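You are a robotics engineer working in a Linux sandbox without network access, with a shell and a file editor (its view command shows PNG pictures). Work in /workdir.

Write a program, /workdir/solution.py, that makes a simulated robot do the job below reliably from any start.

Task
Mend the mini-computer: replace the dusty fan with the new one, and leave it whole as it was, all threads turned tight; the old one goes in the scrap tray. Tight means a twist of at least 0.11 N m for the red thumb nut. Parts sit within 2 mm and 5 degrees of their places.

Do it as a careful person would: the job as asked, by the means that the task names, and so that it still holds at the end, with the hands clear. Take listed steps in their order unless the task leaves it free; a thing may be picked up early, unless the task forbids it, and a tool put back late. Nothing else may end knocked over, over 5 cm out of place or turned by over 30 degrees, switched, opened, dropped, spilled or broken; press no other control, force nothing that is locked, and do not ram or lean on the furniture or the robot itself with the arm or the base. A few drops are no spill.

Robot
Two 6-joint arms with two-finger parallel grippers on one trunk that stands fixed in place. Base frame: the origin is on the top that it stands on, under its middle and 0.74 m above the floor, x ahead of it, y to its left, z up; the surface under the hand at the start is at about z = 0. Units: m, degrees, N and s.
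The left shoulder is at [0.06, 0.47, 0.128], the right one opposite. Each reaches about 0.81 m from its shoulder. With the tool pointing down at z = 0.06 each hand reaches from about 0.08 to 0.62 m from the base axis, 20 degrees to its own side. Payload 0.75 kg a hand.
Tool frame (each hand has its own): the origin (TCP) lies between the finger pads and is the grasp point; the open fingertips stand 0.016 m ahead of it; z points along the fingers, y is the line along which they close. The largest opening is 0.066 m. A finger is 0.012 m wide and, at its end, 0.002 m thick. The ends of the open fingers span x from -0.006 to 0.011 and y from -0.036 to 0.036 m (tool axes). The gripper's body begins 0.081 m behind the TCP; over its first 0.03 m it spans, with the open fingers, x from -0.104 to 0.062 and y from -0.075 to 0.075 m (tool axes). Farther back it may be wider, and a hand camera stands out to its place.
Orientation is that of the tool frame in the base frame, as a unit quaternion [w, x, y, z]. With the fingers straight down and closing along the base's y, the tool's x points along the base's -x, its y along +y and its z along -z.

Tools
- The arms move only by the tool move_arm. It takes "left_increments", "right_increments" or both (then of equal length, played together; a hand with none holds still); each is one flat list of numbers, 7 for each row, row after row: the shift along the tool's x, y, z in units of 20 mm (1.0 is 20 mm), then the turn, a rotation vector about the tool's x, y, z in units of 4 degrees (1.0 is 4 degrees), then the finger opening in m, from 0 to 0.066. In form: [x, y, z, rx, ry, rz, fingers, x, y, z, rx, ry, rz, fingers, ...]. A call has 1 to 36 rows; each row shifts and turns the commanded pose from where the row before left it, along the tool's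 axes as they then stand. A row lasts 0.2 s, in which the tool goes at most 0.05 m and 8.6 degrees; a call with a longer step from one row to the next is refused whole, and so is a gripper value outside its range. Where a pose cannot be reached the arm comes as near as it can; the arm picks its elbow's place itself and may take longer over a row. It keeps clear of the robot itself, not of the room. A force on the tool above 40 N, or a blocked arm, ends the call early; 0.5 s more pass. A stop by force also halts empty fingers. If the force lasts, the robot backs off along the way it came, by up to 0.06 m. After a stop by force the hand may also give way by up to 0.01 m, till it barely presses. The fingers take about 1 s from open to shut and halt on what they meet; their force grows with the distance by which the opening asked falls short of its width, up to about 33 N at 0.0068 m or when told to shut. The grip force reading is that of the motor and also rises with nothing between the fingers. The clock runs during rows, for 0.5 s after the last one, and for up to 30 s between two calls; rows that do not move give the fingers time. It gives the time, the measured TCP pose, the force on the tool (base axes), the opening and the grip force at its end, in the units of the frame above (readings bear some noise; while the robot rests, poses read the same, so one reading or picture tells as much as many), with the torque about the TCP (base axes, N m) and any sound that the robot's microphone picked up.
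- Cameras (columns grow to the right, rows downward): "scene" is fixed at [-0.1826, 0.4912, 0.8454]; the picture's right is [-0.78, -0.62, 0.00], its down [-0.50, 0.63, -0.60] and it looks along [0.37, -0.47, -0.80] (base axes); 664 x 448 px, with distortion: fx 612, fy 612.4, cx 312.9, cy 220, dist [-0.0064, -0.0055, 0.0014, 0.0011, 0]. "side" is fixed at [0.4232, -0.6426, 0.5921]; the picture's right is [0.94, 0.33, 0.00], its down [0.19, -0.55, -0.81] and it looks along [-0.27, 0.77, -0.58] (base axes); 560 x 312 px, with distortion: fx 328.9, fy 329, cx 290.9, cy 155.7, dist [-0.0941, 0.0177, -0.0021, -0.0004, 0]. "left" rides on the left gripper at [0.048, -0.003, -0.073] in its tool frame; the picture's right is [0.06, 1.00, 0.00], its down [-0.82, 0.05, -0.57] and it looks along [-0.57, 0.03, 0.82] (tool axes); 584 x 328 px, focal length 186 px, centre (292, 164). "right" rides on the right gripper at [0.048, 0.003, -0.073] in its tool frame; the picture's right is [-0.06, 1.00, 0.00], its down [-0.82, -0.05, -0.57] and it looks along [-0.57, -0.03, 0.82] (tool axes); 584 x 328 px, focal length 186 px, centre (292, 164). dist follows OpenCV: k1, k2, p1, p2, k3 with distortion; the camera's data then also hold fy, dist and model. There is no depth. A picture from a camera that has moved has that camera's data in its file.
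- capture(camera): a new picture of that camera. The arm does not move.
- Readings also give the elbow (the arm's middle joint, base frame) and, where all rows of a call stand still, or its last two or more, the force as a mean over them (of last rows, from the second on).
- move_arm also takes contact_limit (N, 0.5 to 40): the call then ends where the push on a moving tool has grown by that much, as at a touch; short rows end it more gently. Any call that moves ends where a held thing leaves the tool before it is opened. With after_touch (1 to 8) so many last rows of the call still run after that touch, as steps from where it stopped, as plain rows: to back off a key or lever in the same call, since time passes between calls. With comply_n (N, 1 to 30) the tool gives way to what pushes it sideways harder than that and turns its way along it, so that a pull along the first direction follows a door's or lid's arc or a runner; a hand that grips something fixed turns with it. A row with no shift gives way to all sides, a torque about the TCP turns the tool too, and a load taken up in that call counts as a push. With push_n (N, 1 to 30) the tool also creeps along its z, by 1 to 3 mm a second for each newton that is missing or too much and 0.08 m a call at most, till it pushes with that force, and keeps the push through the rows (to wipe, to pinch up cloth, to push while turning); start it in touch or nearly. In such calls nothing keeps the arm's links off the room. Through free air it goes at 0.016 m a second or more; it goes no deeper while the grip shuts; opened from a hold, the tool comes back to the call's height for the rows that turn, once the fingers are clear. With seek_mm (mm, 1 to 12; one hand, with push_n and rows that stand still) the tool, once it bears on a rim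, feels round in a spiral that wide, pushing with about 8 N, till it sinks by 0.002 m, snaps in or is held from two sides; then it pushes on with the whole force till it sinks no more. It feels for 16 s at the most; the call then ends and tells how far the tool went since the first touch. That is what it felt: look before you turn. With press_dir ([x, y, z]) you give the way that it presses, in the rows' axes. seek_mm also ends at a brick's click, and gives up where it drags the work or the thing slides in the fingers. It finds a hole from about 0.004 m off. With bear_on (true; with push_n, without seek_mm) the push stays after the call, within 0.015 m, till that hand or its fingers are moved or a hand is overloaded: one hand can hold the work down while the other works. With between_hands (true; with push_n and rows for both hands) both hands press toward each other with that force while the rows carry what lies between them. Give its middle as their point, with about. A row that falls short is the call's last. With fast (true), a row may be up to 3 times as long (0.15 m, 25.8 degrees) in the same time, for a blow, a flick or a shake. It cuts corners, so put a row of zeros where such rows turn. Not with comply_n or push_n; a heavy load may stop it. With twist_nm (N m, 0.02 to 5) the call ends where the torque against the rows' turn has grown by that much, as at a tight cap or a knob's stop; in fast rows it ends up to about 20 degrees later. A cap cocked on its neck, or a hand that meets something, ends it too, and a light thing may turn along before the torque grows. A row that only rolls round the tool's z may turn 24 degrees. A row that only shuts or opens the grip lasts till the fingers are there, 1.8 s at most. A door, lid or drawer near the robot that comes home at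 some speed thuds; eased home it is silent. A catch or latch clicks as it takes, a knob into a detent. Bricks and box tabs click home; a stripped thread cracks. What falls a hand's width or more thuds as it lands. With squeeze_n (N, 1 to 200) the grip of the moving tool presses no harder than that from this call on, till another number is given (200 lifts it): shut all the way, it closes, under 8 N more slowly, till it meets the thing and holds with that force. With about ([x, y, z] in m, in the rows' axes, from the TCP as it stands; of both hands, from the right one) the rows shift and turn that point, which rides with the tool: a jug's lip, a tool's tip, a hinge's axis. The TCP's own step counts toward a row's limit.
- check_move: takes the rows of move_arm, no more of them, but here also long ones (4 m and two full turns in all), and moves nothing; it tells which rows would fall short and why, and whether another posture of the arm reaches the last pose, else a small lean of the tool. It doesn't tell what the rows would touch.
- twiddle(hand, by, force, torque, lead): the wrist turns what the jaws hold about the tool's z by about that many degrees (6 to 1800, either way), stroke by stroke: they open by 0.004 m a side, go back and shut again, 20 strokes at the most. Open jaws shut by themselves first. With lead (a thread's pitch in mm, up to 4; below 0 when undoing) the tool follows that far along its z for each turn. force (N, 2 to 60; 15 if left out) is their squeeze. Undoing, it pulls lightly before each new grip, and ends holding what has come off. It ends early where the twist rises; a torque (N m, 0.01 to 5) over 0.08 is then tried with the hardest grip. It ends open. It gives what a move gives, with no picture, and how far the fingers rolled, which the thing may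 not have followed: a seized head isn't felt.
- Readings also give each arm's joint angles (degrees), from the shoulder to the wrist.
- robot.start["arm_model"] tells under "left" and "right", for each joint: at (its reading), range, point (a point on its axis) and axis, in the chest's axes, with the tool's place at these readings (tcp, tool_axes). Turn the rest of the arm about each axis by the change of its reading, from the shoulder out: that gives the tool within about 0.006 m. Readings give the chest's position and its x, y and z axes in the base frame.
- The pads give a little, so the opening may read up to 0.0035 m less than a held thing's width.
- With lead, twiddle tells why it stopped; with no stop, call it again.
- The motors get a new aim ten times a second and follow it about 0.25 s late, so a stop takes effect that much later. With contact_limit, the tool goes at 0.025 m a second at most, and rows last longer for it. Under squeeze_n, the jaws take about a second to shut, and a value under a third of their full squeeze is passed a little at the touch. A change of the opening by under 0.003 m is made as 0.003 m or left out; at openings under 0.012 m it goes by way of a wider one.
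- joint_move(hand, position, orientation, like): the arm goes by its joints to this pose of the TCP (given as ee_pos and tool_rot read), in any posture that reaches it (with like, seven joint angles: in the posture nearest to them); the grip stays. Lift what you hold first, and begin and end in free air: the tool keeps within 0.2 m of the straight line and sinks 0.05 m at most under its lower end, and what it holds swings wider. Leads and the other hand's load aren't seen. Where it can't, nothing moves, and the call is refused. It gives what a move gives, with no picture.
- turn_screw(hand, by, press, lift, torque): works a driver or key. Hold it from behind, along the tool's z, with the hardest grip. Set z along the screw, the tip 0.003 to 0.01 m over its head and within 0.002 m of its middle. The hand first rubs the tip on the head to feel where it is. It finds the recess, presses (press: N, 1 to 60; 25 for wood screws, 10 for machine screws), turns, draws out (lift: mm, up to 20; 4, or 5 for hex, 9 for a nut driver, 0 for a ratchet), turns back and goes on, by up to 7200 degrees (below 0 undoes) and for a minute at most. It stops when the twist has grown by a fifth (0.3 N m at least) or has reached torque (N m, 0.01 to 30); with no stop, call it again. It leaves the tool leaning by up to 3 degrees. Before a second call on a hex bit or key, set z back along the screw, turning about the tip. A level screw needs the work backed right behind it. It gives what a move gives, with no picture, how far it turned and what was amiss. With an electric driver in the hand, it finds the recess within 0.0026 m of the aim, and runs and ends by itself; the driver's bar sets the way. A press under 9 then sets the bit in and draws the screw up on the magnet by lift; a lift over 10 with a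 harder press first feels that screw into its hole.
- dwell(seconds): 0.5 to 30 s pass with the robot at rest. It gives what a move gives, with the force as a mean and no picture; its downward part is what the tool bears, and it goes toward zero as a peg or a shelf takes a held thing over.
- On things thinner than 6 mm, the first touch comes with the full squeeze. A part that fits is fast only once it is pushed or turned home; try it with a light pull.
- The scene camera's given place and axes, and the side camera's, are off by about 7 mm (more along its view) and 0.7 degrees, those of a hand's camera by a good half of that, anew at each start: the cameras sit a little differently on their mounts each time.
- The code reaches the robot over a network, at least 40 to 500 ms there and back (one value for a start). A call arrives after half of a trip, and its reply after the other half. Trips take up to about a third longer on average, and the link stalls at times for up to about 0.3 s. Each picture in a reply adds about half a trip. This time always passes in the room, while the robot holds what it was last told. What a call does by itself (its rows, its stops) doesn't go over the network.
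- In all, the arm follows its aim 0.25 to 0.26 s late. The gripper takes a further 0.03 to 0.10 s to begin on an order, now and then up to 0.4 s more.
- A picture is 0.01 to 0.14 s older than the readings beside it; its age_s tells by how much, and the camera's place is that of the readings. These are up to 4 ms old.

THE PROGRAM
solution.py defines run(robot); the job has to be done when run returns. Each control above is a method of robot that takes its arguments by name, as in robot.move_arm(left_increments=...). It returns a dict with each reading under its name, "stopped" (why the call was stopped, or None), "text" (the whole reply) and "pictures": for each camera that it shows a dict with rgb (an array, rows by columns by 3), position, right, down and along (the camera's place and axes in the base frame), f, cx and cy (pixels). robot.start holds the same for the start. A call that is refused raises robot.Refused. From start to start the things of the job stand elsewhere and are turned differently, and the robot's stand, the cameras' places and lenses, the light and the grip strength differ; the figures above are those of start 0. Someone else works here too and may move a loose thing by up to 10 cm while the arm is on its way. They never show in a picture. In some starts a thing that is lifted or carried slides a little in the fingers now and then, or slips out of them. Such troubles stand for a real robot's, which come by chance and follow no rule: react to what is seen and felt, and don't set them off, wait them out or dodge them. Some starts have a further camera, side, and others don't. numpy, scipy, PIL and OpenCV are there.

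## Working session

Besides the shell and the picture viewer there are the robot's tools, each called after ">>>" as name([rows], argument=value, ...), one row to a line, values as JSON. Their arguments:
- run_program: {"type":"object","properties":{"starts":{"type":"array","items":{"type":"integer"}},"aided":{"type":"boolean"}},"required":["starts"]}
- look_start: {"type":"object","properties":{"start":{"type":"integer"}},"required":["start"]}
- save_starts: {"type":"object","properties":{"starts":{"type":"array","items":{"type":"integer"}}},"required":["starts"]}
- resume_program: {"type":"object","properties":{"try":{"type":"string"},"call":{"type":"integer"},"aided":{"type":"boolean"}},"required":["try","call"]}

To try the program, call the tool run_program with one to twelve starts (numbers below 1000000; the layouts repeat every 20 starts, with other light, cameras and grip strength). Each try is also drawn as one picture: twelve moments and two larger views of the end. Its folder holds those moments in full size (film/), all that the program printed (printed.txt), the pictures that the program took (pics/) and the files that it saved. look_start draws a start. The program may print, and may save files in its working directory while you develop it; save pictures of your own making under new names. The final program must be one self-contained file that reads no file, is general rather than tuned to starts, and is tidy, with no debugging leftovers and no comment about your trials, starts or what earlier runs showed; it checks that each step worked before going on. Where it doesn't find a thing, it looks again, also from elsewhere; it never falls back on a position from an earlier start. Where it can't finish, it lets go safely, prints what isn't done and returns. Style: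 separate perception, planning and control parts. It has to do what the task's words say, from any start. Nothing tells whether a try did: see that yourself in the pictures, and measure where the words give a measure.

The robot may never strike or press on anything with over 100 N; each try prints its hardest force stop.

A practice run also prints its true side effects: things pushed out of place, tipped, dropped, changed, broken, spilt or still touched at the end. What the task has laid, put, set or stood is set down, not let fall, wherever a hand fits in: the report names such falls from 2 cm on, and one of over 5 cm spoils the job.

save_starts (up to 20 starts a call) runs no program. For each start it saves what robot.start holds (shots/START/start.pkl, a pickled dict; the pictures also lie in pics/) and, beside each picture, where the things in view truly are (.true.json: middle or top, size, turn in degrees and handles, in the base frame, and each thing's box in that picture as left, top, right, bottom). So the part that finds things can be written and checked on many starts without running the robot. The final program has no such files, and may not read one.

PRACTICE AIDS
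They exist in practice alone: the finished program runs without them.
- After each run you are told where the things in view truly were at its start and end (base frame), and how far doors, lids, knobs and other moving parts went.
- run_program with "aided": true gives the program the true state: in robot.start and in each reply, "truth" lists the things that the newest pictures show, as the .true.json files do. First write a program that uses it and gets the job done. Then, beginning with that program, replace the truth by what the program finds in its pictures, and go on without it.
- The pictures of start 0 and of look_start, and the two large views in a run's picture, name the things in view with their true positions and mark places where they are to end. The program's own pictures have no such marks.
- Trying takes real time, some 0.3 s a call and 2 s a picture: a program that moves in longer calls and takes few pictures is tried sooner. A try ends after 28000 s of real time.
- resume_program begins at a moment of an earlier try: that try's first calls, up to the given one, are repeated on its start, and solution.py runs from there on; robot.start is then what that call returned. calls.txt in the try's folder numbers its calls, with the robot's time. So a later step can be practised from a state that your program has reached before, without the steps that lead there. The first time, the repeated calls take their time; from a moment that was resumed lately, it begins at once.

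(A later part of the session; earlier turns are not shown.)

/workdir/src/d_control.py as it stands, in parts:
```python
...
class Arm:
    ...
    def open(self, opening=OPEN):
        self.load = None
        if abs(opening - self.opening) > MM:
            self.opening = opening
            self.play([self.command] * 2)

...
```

```bash
cd /workdir; cat > dev/t43.py <<'E'
import glob,re,sys,numpy as np,collections
S=collections.defaultdict(list)
for d in sorted(sum([glob.glob('/workdir/runs/%s_*'%r) for r in sys.argv[1:]],[])):
    prev=None
    for l in open(d+'/out.txt'):
        m=re.match(r'(\d+) \d+ (see|held) (.*?) ([\d.]+) (\d+) <(\S+) (\S+) (\S+) y(\S+) t(\S+),(\S+)>',l)
        if ' shut ' in l: prev=None
        if 'left the tool' in l and 'SETBACK' in l: print(d[-11:],'SLIP',l[:70], 'last',last)
        if not m: continue
        S[m[2],m[3]].append((float(m[4]),d[-11:],m[1]))
        if m[2]=='held':
            p=np.array([float(x) for x in m.groups()[5:]]); last=m[3]
            if prev is not None:
                e=p-prev; e[3]=(e[3]+180)%360-180
                if abs(e[:3]).max()>1.5 or abs(e[3:]).max()>2: print(d[-11:],m[1],m[3],m[4],'change',e.round(1))
            elif abs(p[4:]).max()>2.5: print(d[-11:],m[1],m[3],m[4],'first',p)
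            prev=p
for k,v in S.items(): v.sort(); print(k,len(v),'median %.2f 10%% %.2f'%(v[len(v)//2][0],v[len(v)//10][0]),v[:4])
E
python3 dev/t43.py 024; grep -B6 -A14 "SETBACK" runs/024_start5/out.txt | head -22 | cut -c1-250;  grep -B6 -A14 "SETBACK the left" runs/024_start13/out.txt | cut -c1-250
```

```text
024_start12 182 new fan 0.82 change [ 0.8 -0.1  2.5 -0.1  0.5  3.9]
024_start13 195 new fan 0.79 change [ -0.1   0.    0.1 -90.    0.2   0. ]
024_start13 202 new fan 0.42 change [ 0.8  0.6  0.3 -1.3 -1.6  2.8]
024_start13 273 new fan 0.77 change [ 0.6  0.   2.8 -0.2  0.3  4.4]
024_start13 SLIP 330 598 SETBACK the left arm stopped short: stopped in row 8 (left han last lid
024_start14 319 thumb nut 0.75 change [-1.   0.   1.7  0.   0.1 -0.1]
024_start15 77 thumb nut 1.00 change [-0.3  0.1  1.6  0.   0.  -0.1]
024_start15 112 lid 1.00 change [ 0.9  0.1  6.6 -0.1 -0.2  1.7]
024_start15 141 dusty fan 0.88 change [ 0.3  0.1  2.2  0.  -0.3  2.4]
024_start16 308 thumb nut 0.89 change [-2.1 -0.1  2.9  0.   0.   0. ]
024_start17 302 new fan 0.89 change [  0.    0.   -0.1 -89.9   0.1   0.1]
024_start17 335 new fan 0.45 change [-0.5 -0.6  1.8  0.9  1.1  1.4]
024_start17 337 new fan 0.51 change [ 0.4  0.7 -1.8 -1.  -1.8 -1.4]
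024_start17 339 new fan 0.49 change [ 0.9  0.5  0.3 -0.5 -3.5  2. ]
024_start19 184 new fan 0.81 change [ -0.1   0.    0.1 -89.9   0.1   0. ]
024_start19 190 new fan 0.56 change [ 1.2 -0.4  0.2 -0.4  2.9  3.3]
/024_start5 136 dusty fan 0.93 change [ 0.3  0.1  5.6 -0.2 -0.5  3.2]
/024_start5 SLIP 214 389 SETBACK the right arm stopped short: stopped in row 5 (right h last lid
/024_start5 SLIP 392 724 SETBACK the right arm stopped short: stopped in row 7 (right h last thumb nut
/024_start5 SLIP 418 759 SETBACK the right arm stopped short: stopped in row 6 (right h last thumb nut
/024_start7 130 dusty fan 0.88 change [  0.   -0.1   0.1 -89.8   0.2   0. ]
/024_start8 114 lid 1.00 change [ 0.8  0.   4.5  0.  -0.1  1.3]
/024_start8 205 new fan 0.44 change [-0.4 -0.  -1.   0.   0.1 -2.6]
('see', 'lid') 406 median 1.00 10% 0.98 [(0.76, '/024_start8', '234'), (0.8, '/024_start5', '226'), (0.94, '/024_start5', '87'), (0.94, '024_start13', '73')]
('see', 'new fan') 74 median 0.90 10% 0.81 [(0.69, '024_start17', '206'), (0.71, '024_start17', '286'), (0.71, '024_start17', '288'), (0.72, '024_start17', '311')]
('held', 'new fan') 62 median 0.78 10% 0.57 [(0.42, '024_start13', '202'), (0.44, '/024_start8', '205'), (0.45, '024_start17', '335'), (0.49, '024_start17', '339')]
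('held', 'thumb nut') 74 median 1.00 10% 0.93 [(0.75, '024_start14', '319'), (0.87, '/024_start8', '332'), (0.88, '024_start12', '280'), (0.89, '024_start16', '308')]
('see', 'thumb nut') 42 median 1.00 10% 0.97 [(0.91, '024_start19', '85'), (0.93, '/024_start8', '94'), (0.93, '024_start17', '418'), (0.97, '/024_start5', '274')]
('held', 'lid') 66 median 0.99 10% 0.94 [(0.88, '024_start13', '357'), (0.9, '/024_start8', '111'), (0.9, '024_start15', '109'), (0.91, '/024_start8', '266')]
('see', 'computer') 190 median 0.93 10% 0.87 [(0.8, '/024_start5', '192'), (0.8, '/024_start8', '223'), (0.8, '024_start10', '167'), (0.81, '024_start16', '130')]
('held', 'dusty fan') 48 median 0.88 10% 0.77 [(0.73, '/024_start7', '128'), (0.74, '024_start14', '167'), (0.75, '024_start16', '145'), (0.76, '024_start17', '130')]
('see', 'scrap tray') 24 median 1.00 10% 0.83 [(0.78, '024_start15', '143'), (0.81, '024_start10', '177'), (0.83, '024_start15', '141'), (0.86, '024_start10', '179')]
('see', 'dusty fan') 12 median 0.93 10% 0.86 [(0.85, '024_start12', '152'), (0.86, '024_start19', '157'), (0.89, '024_start13', '158'), (0.9, '024_start15', '154')]
207 377 r go 2 [  41.49 -179.35   40.55] err [ 0.08  0.27  1.02  0.36 -0.3  -0.05] cj [ 0.01 -0.55  0.32  0.17  0.55 -0.5 ]
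209 380 shut 41.60 22.30 [  40.86 -179.88   40.13]
210 382 r go 1 [  40.86 -179.88   60.13] err [ 0.23 -0.2   1.35  0.37 -0.07  0.16] cj [-0.09 -2.36 -0.58  0.02  0.43 -0.44]
211 385 r go 1 [  40.63 -179.68  125.47] err [ 0.43  0.33  0.04  0.06  0.04 -0.11] cj [-0.08 -2.35 -0.6   0.07  0.37 -0.38]
212 385 held lid 0.97 95 <7.4 -0.3 41.3 y-179.9 t0.5,-0.4>
213 388 t: 388.0 | right joints allow a turn about the tool's z of: [200.0, -140.0] | stopped in row 5 (right hand): the held thing left the tool; the commanded pose is now the measured one
214 389 SETBACK the right arm stopped short: stopped in row 5 (right hand): the held thing left the tool; the commanded pose is now the measured one
214 389 === setback214
216 392 hand for lid [-90.    34.04 -90.    30.53] [ 9.36 33.36 22.5  31.19]
217 394 r go 1 [194.45 -69.94 129.  ] err [ 1.5   1.31 -1.24  0.07 -0.22 -0.17] cj [-0.06 -0.21 -0.77 -0.12  0.12 -0.33]
218 394 see computer 0.86 177 <198.3 -76.1 -0.3 y-53.9 t0.0,-0.1> v48
220 399 r go 2 [193.35 -69.52  94.  ] err [ 0.46  0.77  2.49 -0.22 -0.41 -0.  ] cj [ 0.11 -0.18 -0.05  0.05 -0.07  0.1 ]
221 399 see computer 0.89 154 <198.6 -76.5 0.1 y-53.8 t0.2,0.3> v49
222 401 r go 1 [194.41 -70.38  84.  ] err [ 0.37  1.05  1.16  0.09 -0.09 -0.07] cj [ 0.16 -0.15 -0.11 -0.23  0.08  0.23]
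223 401 see computer 0.85 145 <199.3 -76.7 -0.3 y-53.9 t-0.4,-0.1> v50
224 403 r go 1 [194.01 -70.78 102.  ] err [-1.44 -2.2   1.59  1.26 -0.16  0.05] cj [ 0.06 -0.25 -0.87  0.11  0.14 -0.02]
225 405 r go 1 [  89.06 -143.57  154.  ] err [ 0.03 -0.87 -3.5  -0.74  0.22 -0.35] cj [ 0.04 -1.86  0.02  0.21  0.27  0.18]
226 405 see lid 0.80 206 <28.5 -184.4 -0.2 y-73.6 t-0.8,0.6> v51
227 408 r go 1 [  27.28 -175.44  102.  ] err [-0.48 -3.45 -0.85  1.2   0.06  0.12] cj [ 0.24 -0.21  0.3   0.16 -0.3   0.26]
228 410 r go 1 [  27.28 -175.44   91.67] err [ 0.28  0.6   1.17  0.61 -0.3  -0.33] cj [ 0.21 -0.23  0.13  0.03 -0.26  0.03]
229 410 see lid 1.00 255 <34.7 -197.8 -0.7 y-74.0 t-0.9,-0.4> v52
--
324 586 shut 41.60 22.10 [348.45 407.35  44.19]
326 590 l go 2 [348.45 407.35  64.19] err [ 2.51 -1.05  1.   -0.4  -1.22 -0.05] cj [ 0.1  -2.41  0.64  0.01  0.21  0.41]
327 593 l go 1 [345.95 408.39 128.32] err [-0.02  0.03 -0.15 -0.07  0.08 -0.06] cj [-0.01 -2.58 -0.14  0.08  0.25  0.19]
328 593 held lid 1.00 104 <7.6 0.0 44.7 y-179.7 t0.2,-0.2>
328 593 detour <265.0 225.0 0.0 y0.0 t0.0,0.0>
329 597 t: 596.8 | left joints allow a turn about the tool's z of: [290.0, -50.0] | stopped in row 8 (left hand): the held thing left the tool; the commanded pose is now the measured one
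330 598 SETBACK the left arm stopped short: stopped in row 8 (left hand): the held thing left the tool; the commanded pose is now the measured one
330 598 === setback330
332 600 hand for lid [ 30.34 -90.    30.64 -90.  ] [20.01 26.32 34.43 14.61]
333 604 l go 1 [242.99  34.74 129.  ] err [ 0.48 -4.35 -0.31 -0.23 -0.25 -0.15] cj [ 0.2  -0.17 -1.11 -0.06  0.26  0.27]
334 604 see computer 0.90 180 <243.7 27.2 0.4 y-85.5 t0.4,-0.2> v64
336 608 l go 2 [242.6   34.35  94.  ] err [ 0.07  1.91 -1.35 -0.05 -0.06  0.04] cj [ 0.12 -0.48 -0.69 -0.25  0.12  0.43]
337 608 see computer 0.97 189 <243.5 26.4 -0.1 y-85.4 t0.1,0.1> v65
338 610 l go 1 [243.    34.09  84.  ] err [ 0.14  0.51 -1.02  0.42  0.34 -0.29] cj [ 0.13 -0.48  0.32 -0.31 -0.36  0.16]
339 610 see computer 0.97 173 <243.6 25.8 0.3 y-85.5 t-0.1,0.1> v66
340 612 l go 1 [242.92  33.69 102.  ] err [ 0.04  2.23  0.04 -0.35 -0.18 -0.28] cj [ 0.12 -0.56 -0.54 -0.13  0.14  0.16]
341 615 l go 1 [272.35 243.32 154.  ] err [ 1.38 -1.2  -4.54  0.46  0.74 -0.08] cj [-0.06 -1.48  0.04 -0.07  0.16 -0.17]
342 615 see lid 1.00 245 <313.2 292.7 14.7 y-88.3 t-0.6,14.2> v67
343 620 l go 1 [335.76 301.63 103.8 ] err [ 0.28 -1.81 -1.18  0.2   0.49  0.43] cj [ 0.1   0.19 -0.98  0.04  0.46  0.4 ]
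344 620 see lid 1.00 258 <310.3 295.4 13.7 y-88.2 t-1.3,14.2> v68
345 623 l go 1 [326.61 304.93  78.52] err [-1.28  0.29  1.73 -0.36 -0.18 -0.24] cj [ 0.05 -0.36  0.38  0.22 -0.42 -0.01]
```

```bash
cd /workdir && wc -l src/*.py && cat src/a_geometry.py src/b_perception.py
```

```text
  115 src/a_geometry.py
  418 src/b_perception.py
  212 src/c_planning.py
  265 src/d_control.py
  472 src/e_job.py
 1482 total
"""Mend the mini-computer: nut off, lid off, dusty fan to the scrap tray, new fan in, lid on, nut tight.

Parts of this file: geometry, perception, planning, control, and the job that ties them together.
Lengths are in metres. Angles are in degrees, except joint angles, which are in radians.
"""
import copy
import itertools
import math
from collections import namedtuple

import cv2
import numpy as np
from scipy.spatial.transform import Rotation

MM = 0.001

# ---------------------------------------------------------------------------------------------------------------------
# Geometry
# ---------------------------------------------------------------------------------------------------------------------

X, Y, Z = np.eye(3)


def pose(rotation=None, position=(0, 0, 0)):
    result = np.eye(4)
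    if rotation is not None:
        result[:3, :3] = rotation
    result[:3, 3] = position
    return result


def rotation_by(vector):
    """The rotation matrix of a rotation vector in radians."""
    return cv2.Rodrigues(np.asarray(vector, float))[0]


def rotation_vector(frame):
    return Rotation.from_matrix(frame[:3, :3]).as_rotvec()


def nearest_rotation(axes):
    left, _, right = np.linalg.svd(np.array(axes, float).T)
    return left @ right


def level(x=0.0, y=0.0, z=0.0, yaw=0.0):
    return pose(rotation_by(Z * math.radians(yaw)), (x, y, z))


def pointing_down(x=0.0, y=0.0, z=0.0, yaw=0.0):
    """A tool pose with the fingers straight down and the hand camera looking along the yaw."""
    return level(x, y, z, yaw) @ np.diag([-1.0, 1.0, -1.0, 1.0])


def inverse(frame):
    return pose(frame[:3, :3].T, -frame[:3, :3].T @ frame[:3, 3])


def carry(frame, points):
    return np.asarray(points, float) @ frame[:3, :3].T + frame[:3, 3]


def raised(frame, height):
    return level(z=height) @ frame


def yaw_of(frame):
    return math.degrees(math.atan2(frame[1, 0], frame[0, 0]))


def tilt_of(frame):
    return math.degrees(math.acos(min(1.0, abs(frame[2, 2]))))


def levelled(frame, height):
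    return level(frame[0, 3], frame[1, 3], height, yaw_of(frame))


def with_yaw(frame, yaw):
    return level(*frame[:3, 3], yaw)


def offset_between(goal, frame):
    """The shift and the turn (radians) that take a frame to its goal, as six numbers."""
    return np.r_[goal[:3, 3] - frame[:3, 3], rotation_vector(goal @ inverse(frame))]


def apart(first, second):
    """How far two frames lie apart, seen from above."""
    return float(np.linalg.norm((first - second)[:2, 3]))


def turn_between(goal, frame):
    """The turn about the vertical, in degrees, that takes a frame to its goal."""
    return (yaw_of(goal) - yaw_of(frame) + 180) % 360 - 180


def unit(vectors):
    return vectors / np.maximum(np.linalg.norm(vectors, axis=-1, keepdims=True), 1e-12)


def grid(*axes):
    return np.stack(np.meshgrid(*axes, indexing="ij"), -1).reshape(-1, len(axes))


def spread(half, step):
    count = int(half / step + 1e-6)
    return step * np.arange(-count, count + 1)


def ring(radius, count):
    angles = np.arange(count) * 2 * math.pi / count
    return radius * np.stack([np.cos(angles), np.sin(angles), 0 * angles], 1)


# ---------------------------------------------------------------------------------------------------------------------
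# Perception: pictures
# ---------------------------------------------------------------------------------------------------------------------

# Tests on log(red / green), log(blue / green) and brightness.
COLOURS = {
    "table": lambda r, b, lit: (b - r > 0.17) & (b > -0.01) & (b < 0.3) & (r < -0.1) & (lit > 40),
    "grey": lambda r, b, lit: (abs(r) < 0.13) & (abs(b) < 0.13) & (lit > 45),
    "white": lambda r, b, lit: (abs(r) < 0.16) & (abs(b) < 0.2) & (lit > 135),
    "red": lambda r, b, lit: (r > 0.42) & (b > -0.25),
    "pink": lambda r, b, lit: (r > 0.12) & (r < 0.46) & (abs(b) < 0.16) & (lit > 70),
    "blue": lambda r, b, lit: (b > 0.3) & (r < 0.0),
    "green": lambda r, b, lit: (r < -0.07) & (b < -0.05),
    "tan": lambda r, b, lit: (r > 0.0) & (r < 0.35) & (b < -0.1),
}

# Weights on red, green, blue and colourfulness: what rises across an edge.
LIGHT = np.array([0.3, 0.55, 0.15, 0.0])
VIVID = np.array([0.3, 0.55, 0.15, 1.0])
WARM = np.array([1.0, 0.0, -0.5, 0.0])
COOL = np.array([-0.5, 0.0, 1.0, 0.0])
REDDISH = np.array([1.0, -1.0, 0.0, 0.0])
DEEP_RED = np.array([0.35, -0.7, -0.3, 0.0])
BLUISH = np.array([0.0, -1.0, 1.0, 0.0])
GREENISH = np.array([-1.0, 2.0, -1.0, 0.0])


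def fixed_cameras(robot):
    return [name for name in ("scene", "side") if name in robot.start["pictures"]]


class View:
    """A picture with its camera, and a mask of the pixels that the hand or its load hides."""

    def __init__(self, picture):
        rgb = np.asarray(picture["rgb"], np.float32)
        self.image = np.dstack([rgb, rgb.max(2) - rgb.min(2)])
        self.hidden = np.zeros(rgb.shape[:2], np.uint8)
        self.focal = np.array([picture["f"], picture.get("fy", picture["f"])], float)
        self.centre = np.array([picture["cx"], picture["cy"]], float) - 0.5
        self.distortion = np.array(picture.get("dist", np.zeros(5)), float)
        self.camera = pose(nearest_rotation([picture["right"], picture["down"], picture["along"]]), picture["position"])

    def placed(self, camera):
        """The same picture with the camera given in another frame."""
        other = copy.copy(self)
        other.camera = camera
        return other

    def project(self, points):
        local = carry(inverse(self.camera), points)
        x, y = np.moveaxis(local[..., :2] / np.maximum(local[..., 2:], MM), -1, 0)
        if self.distortion.any():
            k1, k2, p1, p2, k3 = self.distortion
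            r2 = np.minimum(x * x + y * y, 2.0)
            gain = 1 + r2 * (k1 + r2 * (k2 + r2 * k3))
            x, y = (x * gain + 2 * p1 * x * y + p2 * (r2 + 2 * x * x),
                    y * gain + 2 * p2 * x * y + p1 * (r2 + 2 * y * y))
        return np.stack([x, y], -1) * self.focal + self.centre

    def sample(self, pixels, image=None):
        return cv2.remap(self.image if image is None else image, pixels.astype(np.float32), None, cv2.INTER_LINEAR,
                         borderMode=cv2.BORDER_REPLICATE)

    def shows(self, pixels):
        limit = np.array(self.hidden.shape[::-1]) - 3
        index = np.clip(pixels, 0, limit).round().astype(int)
        return ((pixels > 2) & (pixels < limit)).all(-1) & (self.hidden[index[..., 1], index[..., 0]] == 0)

    def hide(self, pixels, margin=2):
        outline = cv2.convexHull(np.clip(pixels, -5000, 5000).round().astype(np.int32))
        cv2.fillConvexPoly(self.hidden, outline, 1)
        cv2.polylines(self.hidden, [outline], True, 1, 2 * margin + 1)

    def colour_maps(self, xs, ys, height):
        """For a level grid of points: which of them show, and which have each colour."""
        pixels = self.project(grid(xs, ys, [height]).reshape(len(xs), len(ys), 3))
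        rgb = self.sample(pixels, cv2.GaussianBlur(self.image, (0, 0), 0.6))
        red, green, blue = np.moveaxis(np.log(rgb[..., :3] + 8), -1, 0)
        shown = self.shows(pixels)
        return shown, {name: test(red - green, blue - green, rgb @ LIGHT) & shown for name, test in COLOURS.items()}


# ---------------------------------------------------------------------------------------------------------------------
# Perception: what the things look like
# ---------------------------------------------------------------------------------------------------------------------

Edges = namedtuple("Edges", "point along rising facing weights fine")


def pick(edges, chosen):
    return Edges(*(column[chosen] for column in edges))


class Shape:
    """The look of a thing, built from millimetres; its origin lies under its middle.

    Coloured patches in its top plane say roughly where it is; its edges then give the exact pose. `roughness` is by
    how many pixels they may stray from their line.
    """

    def __init__(self, name, size, top, symmetry, roughness=0.4):
        self.name, self.size, self.top, self.symmetry = name, np.array(size) * MM, top * MM, symmetry
        self.roughness = roughness
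        self.rows, self.patches, self.blocks = [], [], []

    def edge(self, points, along, rising, weights, facing=(0, 0, 0), fine=False):
        """Edge points; the weighted colour rises toward `rising`, and they show from the `facing` side only."""
        count = len(points)
        columns = [np.broadcast_to(np.asarray(c, float), (count, np.shape(c)[-1]))
                   for c in (points * MM, along, rising, facing, weights)]
        self.rows.append(columns + [np.full(count, fine)])

    def line(self, start, end, count, rising, weights, **how):
        start, end = np.array(start, float), np.array(end, float)
        self.edge(start + (np.arange(count)[:, None] + 0.5) / count * (end - start), unit(end - start), rising,
                  weights, **how)

    def rectangle(self, middle, half, count, weights, outward=1, facing=0, upward=0.0, corner=4, fine=False):
        for normal in (X, Y, -X, -Y):
            along = np.cross(Z, normal)
            centre, reach = middle + normal * (abs(normal[:2]) @ half), along * (abs(along[:2]) @ half - corner)
            self.line(centre - reach, centre + reach, count, outward * normal, weights,
                      facing=facing * normal + upward * Z, fine=fine)

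    def circle(self, middle, radius, count, weights, outward=1, facing=0, fine=False):
        normal = ring(1, count)
        self.edge(middle + radius * normal, np.cross(Z, normal), outward * normal, weights, facing * normal, fine)

    def patch(self, colours, points):
        self.patches.append((colours.split(), np.array(points, float)[:, :2] * MM))

    def block(self, low, high):
        """A part of the thing that hides the edges behind it."""
        self.blocks.append((np.array(low) * MM, np.array(high) * MM))

    def corners(self, frame):
        return carry(frame, grid((-0.5, 0.5), (-0.5, 0.5), (0, 1)) * self.size)

    def edges_from(self, eye):
        edges = Edges(*map(np.concatenate, zip(*self.rows)))
        sight = edges.point - eye + 1e-9
        clear = (edges.facing * sight).sum(1) <= 0
        for low, high in self.blocks:
            first, second = (low - eye) / sight, (high - eye) / sight
            enter, leave = np.minimum(first, second).max(1), np.maximum(first, second).min(1)
            clear &= (enter > leave) | (enter > 0.995)
        return pick(edges, clear)


def border(half_x, half_y):
    """Points round a rectangle."""
    return np.vstack([grid((-half_x, half_x), spread(half_y, 10)), grid(spread(half_x, 10), (-half_y, half_y))])


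def lid_shape(with_nut):
    shape = Shape("lid", (130, 116, 37), top=23, symmetry=360)
    shape.rectangle((0, 0, 23), (65, 58), 24, WARM, outward=-1, corner=5)
    for x, side in grid(np.arange(-52, 9, 5), (1, -1)):
        for way in (1, -1):
            shape.line((x + way, 29 * side, 23), (x + way, 49 * side, 23), 3, way * X, LIGHT, fine=True)
            shape.edge(np.array([[x, (39 + 11 * way) * side, 23]]), X, way * side * Y, LIGHT, fine=True)
    shape.block((-58, -23, 23), (14, 23, 38))
    shape.patch("grey", np.vstack([border(60, 54), grid((22, 58), spread(50, 10))]))
    shape.patch("table", border(78, 71))
    if with_nut:
        shape.block((29, -11, 23), (51, 11, 40))
        shape.patch("red", ring(6, 8) + (40, 0, 0))
    else:
        shape.circle((40, 0, 23), 2.8, 12, LIGHT, fine=True)
    return shape


def case_shape():
    shape = Shape("computer", (130, 116, 30), top=12, symmetry=360)
    shape.rectangle((0, 0, 10.6), (60, 53), 20, VIVID, outward=-1, facing=-1)
    shape.rectangle((0, 0, 26.6), (65, 58), 20, COOL, facing=-1, upward=0.15, corner=6)
    shape.rectangle((0, 0, 30), (61.8, 55), 20, COOL, facing=-1, upward=-0.7, corner=6)
    shape.rectangle((-16, 0, 10.6), (23.6, 24), 12, REDDISH, outward=-1, facing=1, upward=-0.1, corner=2)
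    shape.rectangle((36, 34, 12.6), (15, 11), 8, BLUISH, outward=-1, corner=2)
    shape.rectangle((38, -30, 12.6), (11, 15), 8, GREENISH, corner=2)
    shape.block((-39, -23.5, 0), (7, 23.5, 35))
    for side in (1, -1):
        shape.block((61.5 * side - 1.5, -56, 0), (61.5 * side + 1.5, 56, 29.9))
        shape.block((-63, 54.5 * side - 1.5, 0), (63, 54.5 * side + 1.5, 29.9))
    shape.patch("green", np.vstack([grid(spread(25, 8) - 20, (-42, -34, 34, 42)), grid((20, 30, 50), (-5, 5, 14))]))
    shape.patch("blue table", grid((28, 36, 44), (30, 38)))
    shape.patch("grey", grid((34, 42), (-38, -30, -22)))
    return shape


def fan_shape(name, hub, blades, hub_radius):
    shape = Shape(name, (50, 50, 12), top=12, symmetry=90)
    shape.rectangle((0, 0, 12), (25, 25), 14, VIVID, facing=-1)
    shape.rectangle((0, 0, 0), (25, 25), 14, VIVID, facing=1)
    shape.circle((0, 0, 11.8), hub_radius, 24, LIGHT, outward=-1)
    shape.circle((0, 0, 12), 23.3, 36, LIGHT, facing=-1, fine=True)
    for x, y in grid((-20, 20), (-20, 20)):
        shape.circle((x, y, 12), 1.8, 8, LIGHT, fine=True)
    shape.patch(hub, np.vstack([ring(2, 3), ring(6, 8)]))
    shape.patch(blades, ring(16, 20))
    shape.patch("table pink green red", ring(43, 28))
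    return shape


def nut_shape():
    shape = Shape("thumb nut", (20, 20, 16), top=12, symmetry=0, roughness=1.0)
    shape.circle((0, 0, 15.05), 9.7, 83, DEEP_RED, outward=-1, facing=-1)
    shape.circle((0, 0, 4.6), 9.45, 59, DEEP_RED, outward=-1, facing=1)
    shape.circle((0, 0, 16), 1.8, 16, LIGHT, fine=True)
    shape.patch("red", np.vstack([ring(4, 6), ring(7, 10)]))
    shape.patch("table grey pink", ring(22, 20))
    shape.patch("table grey pink green", ring(40, 20))
    return shape


def tray_shape():
    shape = Shape("scrap tray", (140, 120, 28), top=14, symmetry=180)
    shape.rectangle((0, 0, 28), (70, 60), 20, REDDISH, outward=-1, facing=-1, corner=10)
    shape.rectangle((0, 0, 1), (70, 60), 20, REDDISH, outward=-1, facing=1, corner=10)
    shape.patch("red", border(60, 50))
    shape.patch("red", border(35, 25))
    shape.patch("table", border(80, 70))
    return shape


CLOSED_LID, LID, CASE, NUT = lid_shape(with_nut=True), lid_shape(with_nut=False), case_shape(), nut_shape()
NEW_FAN = fan_shape("new fan", "white", "blue", 10.0)
OLD_FAN = fan_shape("dusty fan", "tan", "tan", 10.5)
SCRAP_TRAY = tray_shape()

# One finger in tool axes, with the jaws shut: its sharp edges with the side of the background, and its two solid parts.
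FINGER_EDGES = [((3.4, 0, 15.9), (-3.9, -0.3, 16.2), 6, Z), ((-2.6, -0.3, 12.8), (-24.3, -6.25, -47.4), 30, -X),
                ((8.6, -2.3, 14.8), (17.5, -22.3, -30.2), 30, X), ((10.1, -6.35, -43.2), (17.1, -7.1, -50.6), 12, -X),
                ((18.0, -7.6, -55.6), (7.6, -7.6, -55.6), 12, Z), ((19.2, -4.5, -39.0), (26.6, -10.45, -46.4), 10, X)]
FINGER_PARTS = [[(-33, -9, -70), (-3.8, 0, 16.4), (5.2, 0, 16.2), (8.3, -1.7, 16.2), (17.5, -22.3, -30.2),
                 (0, -30, -60)],
                [(19.2, -4.5, -39), (26.6, -10.5, -46.4), (30, -45, -47), (-10, -45, -70), (-10, -9, -66)]]


def finger_shape(gap):
    shape = Shape("fingers", (0, 0, 0), top=0, symmetry=360)
    for side in (1, -1):
        for start, end, count, rising in FINGER_EDGES:
            start, end = (np.array([start, end]) - Y * gap / MM / 2) * (1, side, 1)
            shape.line(start, end, count, rising, LIGHT)
    return shape


# ---------------------------------------------------------------------------------------------------------------------
# Perception: finding things
# ---------------------------------------------------------------------------------------------------------------------

Sighting = namedtuple("Sighting", "frame share count")
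Slack = namedtuple("Slack", "shift turn")
NOTHING = Sighting(None, 0.0, 0)


def better(first, second):
    """The sighting that matches the picture better; the first one if there is little between them."""
    return second if second.share * second.count > 1.03 * first.share * first.count else first


def visible_edges(view, shape, frame):
    return shape.edges_from(carry(inverse(frame), view.camera[:3, 3]))


def edge_pixels(view, edges, frame):
    """Where the edge points fall in the picture, and their normals toward the rising side."""
    pixels = view.project(carry(frame, edges.point))
    along = unit(view.project(carry(frame, edges.point + 1e-4 * edges.along)) - pixels)
    normals = along[:, ::-1] * (-1, 1)
    rising = view.project(carry(frame, edges.point + 1e-4 * edges.rising)) - pixels
    return pixels, normals * np.where((rising * normals).sum(1) < 0, -1, 1)[:, None]


def nearest_steps(view, pixels, normals, weights, reach):
    """The strongest rise of colour within some pixels along each normal: its place, and whether there is one."""
    steps = spread(reach + 1.0, 0.5)
    line = pixels[:, None] + steps[None, :, None] * normals[:, None]
    sideways = (normals[:, ::-1] * (-0.7, 0.7))[:, None]
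    profile = np.einsum("nmc,nc->nm", sum(view.sample(line + k * sideways) for k in (-1, 0, 1)) / 3, weights)
    slope = profile[:, 2:] - profile[:, :-2]
    slope = (slope[:, :-2] + 2 * slope[:, 1:-1] + slope[:, 2:]) / 4
    before, here, after, steps = slope[:, :-2], slope[:, 1:-1], slope[:, 2:], steps[3:-3]
    merit = np.where((here >= before) & (here > after), here, 0) * np.exp(-0.5 * (steps / reach) ** 2)
    best = np.arange(len(pixels)), merit.argmax(1)
    bend = np.minimum(before[best] - 2 * here[best] + after[best], -1e-6)
    offsets = steps[best[1]] + 0.25 * np.clip((before[best] - after[best]) / bend, -1, 1)
    return pixels + offsets[:, None] * normals, merit[best] > 4


def fit_edges(view, shape, prior, slack, start=None, reaches=(5, 3, 2, 1.5), pivot=None):
    """Move a shape, within some slack of its prior pose, till its edges lie on those of the picture."""
    pivot = carry(prior, shape.top * Z) if pivot is None else pivot
    stiffness = np.diag(np.r_[np.broadcast_to(slack.shift, 3), np.radians(np.broadcast_to(slack.turn, 3))] ** -2.0)
    frame = prior if start is None else start
    change = frame @ inverse(prior)
    state = np.r_[carry(change, pivot) - pivot, rotation_vector(change)]
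    for reach in reaches:
        edges = visible_edges(view, shape, frame)
        if reach > 3:
            edges = pick(edges, ~edges.fine)
        if len(edges.point) < 8:
            return NOTHING
        pixels, normals = edge_pixels(view, edges, frame)
        shown = view.shows(pixels)
        targets, found = nearest_steps(view, pixels, normals, edges.weights, max(reach, 2.5 * shape.roughness))
        for step in range(5):
            points = carry(frame, edges.point)
            pixels = view.project(points)
            misses = ((targets - pixels) * normals).sum(1)
            slopes = np.stack([((view.project(points + d) - pixels) * normals).sum(1) for d in np.eye(3) * 1e-5], 1)
            jacobian = np.c_[slopes, np.cross(points - pivot - state[:3], slopes)] * 1e5
            trust = 4 * (shown & found) / (1 + (misses / max(shape.roughness, 0.5 * reach / (1 + step))) ** 2) ** 2
            state = state + np.linalg.solve(jacobian.T * trust @ jacobian + stiffness,
                                            jacobian.T @ (trust * misses) - stiffness @ state)
            turn = rotation_by(state[3:])
            frame = pose(turn, pivot + state[:3] - turn @ pivot) @ prior
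    count = int((shown & found & (abs(misses) < shape.roughness + 0.4)).sum())
    return Sighting(frame, count / max(shown.sum(), 0.15 * len(shown), 30), count)


def best_shift(view, shape, frame, shifts, blur):
    """Of many shifts of a shape, the one that puts its bold edges on the most contrast: (contrast, frame)."""
    edges = visible_edges(view, shape, frame)
    edges = pick(edges, ~edges.fine)
    edges = pick(edges, slice(None, None, 1 + len(edges.point) // 110))
    across = blur * edge_pixels(view, edges, frame)[1]
    image = cv2.GaussianBlur(view.image, (0, 0), 0.6 * blur)
    pixels = view.project(carry(frame, edges.point) + shifts[:, None])
    rises = np.einsum("snc,nc->sn", view.sample(pixels + across, image) - view.sample(pixels - across, image),
                      edges.weights)
    scores = (np.tanh(rises / 25) * view.shows(pixels)).mean(1)
    return scores.max(), pose(None, shifts[scores.argmax()]) @ frame


def colour_candidates(view, shape, around, radius, least=0.45, most=3):
    """Level poses near a frame at which the shape's patches have their colours, as (merit, frame), best first."""
    cell = 2 * MM if shape.size[0] < 0.06 else 4 * MM
    rim = 1 + int(max(np.linalg.norm(points, axis=1).max() for _, points in shape.patches) / cell + 0.5)
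    steps = spread(radius + rim * cell, cell)
    xs, ys = around[0, 3] + steps, around[1, 3] + steps
    shown, maps = view.colour_maps(xs, ys, around[2, 3] + shape.top)
    layers = [(sum(maps[name] for name in names) > 0) + np.float32(0.35) * ~shown for names, _ in shape.patches]
    yaws = np.arange(0, shape.symmetry, 7.5) if shape.size[0] > 0.06 else [0.0]
    merits = np.ones((len(yaws),) + shown.shape, np.float32)
    for merit, yaw in zip(merits, yaws):
        for layer, (_, points) in zip(layers, shape.patches):
            kernel = np.zeros((2 * rim + 1,) * 2, np.float32)
            np.add.at(kernel, tuple((points @ level(yaw=yaw)[:2, :2].T / cell).round().astype(int).T + rim), 1)
            merit *= cv2.filter2D(layer, -1, kernel / len(points), borderType=cv2.BORDER_CONSTANT).clip(0)
    merits = merits ** (1 / len(layers)) * (np.hypot(*np.meshgrid(steps, steps)) <= radius)
    found = []
    while len(found) < most and merits.max() > least:
        k, i, j = np.unravel_index(merits.argmax(), merits.shape)
        found.append((float(merits[k, i, j]), level(xs[i], ys[j], around[2, 3], yaws[k])))
        alike = abs((np.array(yaws) - yaws[k] + 180) % 360 - 180) < 50
        merits[alike] *= np.hypot(*np.meshgrid(xs - xs[i], ys - ys[j], indexing="ij")) > shape.size[0] / 2
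    return found


def fit_roughly_placed(view, shape, guess, slack, lean=0):
    """The pose of a shape from a guess that may be off by a centimetre, by some lean, and by any yaw for a fan."""
    turns = np.arange(0, 90, 6) if shape.symmetry == 90 else spread(8 + lean, 4) if shape.symmetry else [0]
    step, sight = shape.size[0] / 40 + MM, unit(guess[:3, 3] - view.camera[:3, 3])
    shifts = grid(spread(4 * step, step), spread(4 * step, step), [0])
    if np.min(slack.shift) >= MM:
        shifts = (shifts[:, None] + spread(0.016, 0.008)[:, None] * sight).reshape(-1, 3)
    frames = [guess @ pose(rotation_by(tilt), shape.top * Z) @ level(z=-shape.top, yaw=turn)
              for tilt in ring(math.radians(lean), 8 if lean else 1) for turn in turns]
    ranked = sorted((best_shift(view, shape, frame, shifts, 2.5) for frame in frames), key=lambda entry: -entry[0])
    best = NOTHING
    for _, frame in ranked[:5 if lean else 2]:
        rough = fit_edges(view, shape, frame, slack, reaches=(7, 5, 4)).frame
        for nudge in (0, -2.5 * MM, 2.5 * MM) if rough is not None else ():
            best = better(best, fit_edges(view, shape, frame, slack, rough @ level(x=nudge), (3, 2, 2, 1.5)))
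    return best


def locate(view, shape, guess, slack, radius, enough):
    """A shape's pose in a picture: where it is thought to be, else wherever it shows within the radius."""
    best = better(fit_edges(view, shape, guess, slack), fit_roughly_placed(view, shape, guess, slack))
    if best.share < enough:
        starts = [guess] + [frame for _, frame in (colour_candidates(view, shape, guess, radius) if radius else ())]
        for lean, start in list(itertools.product((0, 20) if np.min(slack.turn) > 10 else (0,), starts))[1:]:
            best = better(best, fit_roughly_placed(view, shape, start, slack, lean))
            if best.share > enough:
                break
    return best


def search(views, shape, height, slack, possible):
    """The pose of a shape that stands at about some height, at any place that a test deems possible, or None."""
    best, frame = 0.42, None
    for view in views:
        for merit, guess in colour_candidates(view, shape, level(x=0.22, z=height), 0.5, most=5):
            found = fit_roughly_placed(view, shape, guess, slack) if merit > best and possible(guess) else NOTHING
            if merit * found.share > best:
                best, frame = merit * found.share, found.frame
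    return frame


def camera_mount(view, tool, gap):
    """Where a hand camera truly sits on its tool, from how the open fingers show in its picture."""
    own, fingers, nominal = view.placed(np.eye(4)), finger_shape(gap), inverse(view.camera) @ tool
    shifts = grid(spread(9, 1.2), spread(11, 1.2), spread(16, 1.6)) * MM
    start = best_shift(own, fingers, nominal, shifts, 3)[1]
    found = fit_edges(own, fingers, nominal, Slack(5 * MM, 0.35), start, (6, 4, 3, 2, 2), pivot=np.zeros(3))
    return found._replace(frame=inverse(found.frame))


def hide_fingers(view, tool, gap):
    for side in (1, -1):
        for part in FINGER_PARTS:
            view.hide(view.project(carry(tool, (np.array(part) * MM - Y * gap / 2) * (1, side, 1))))
```

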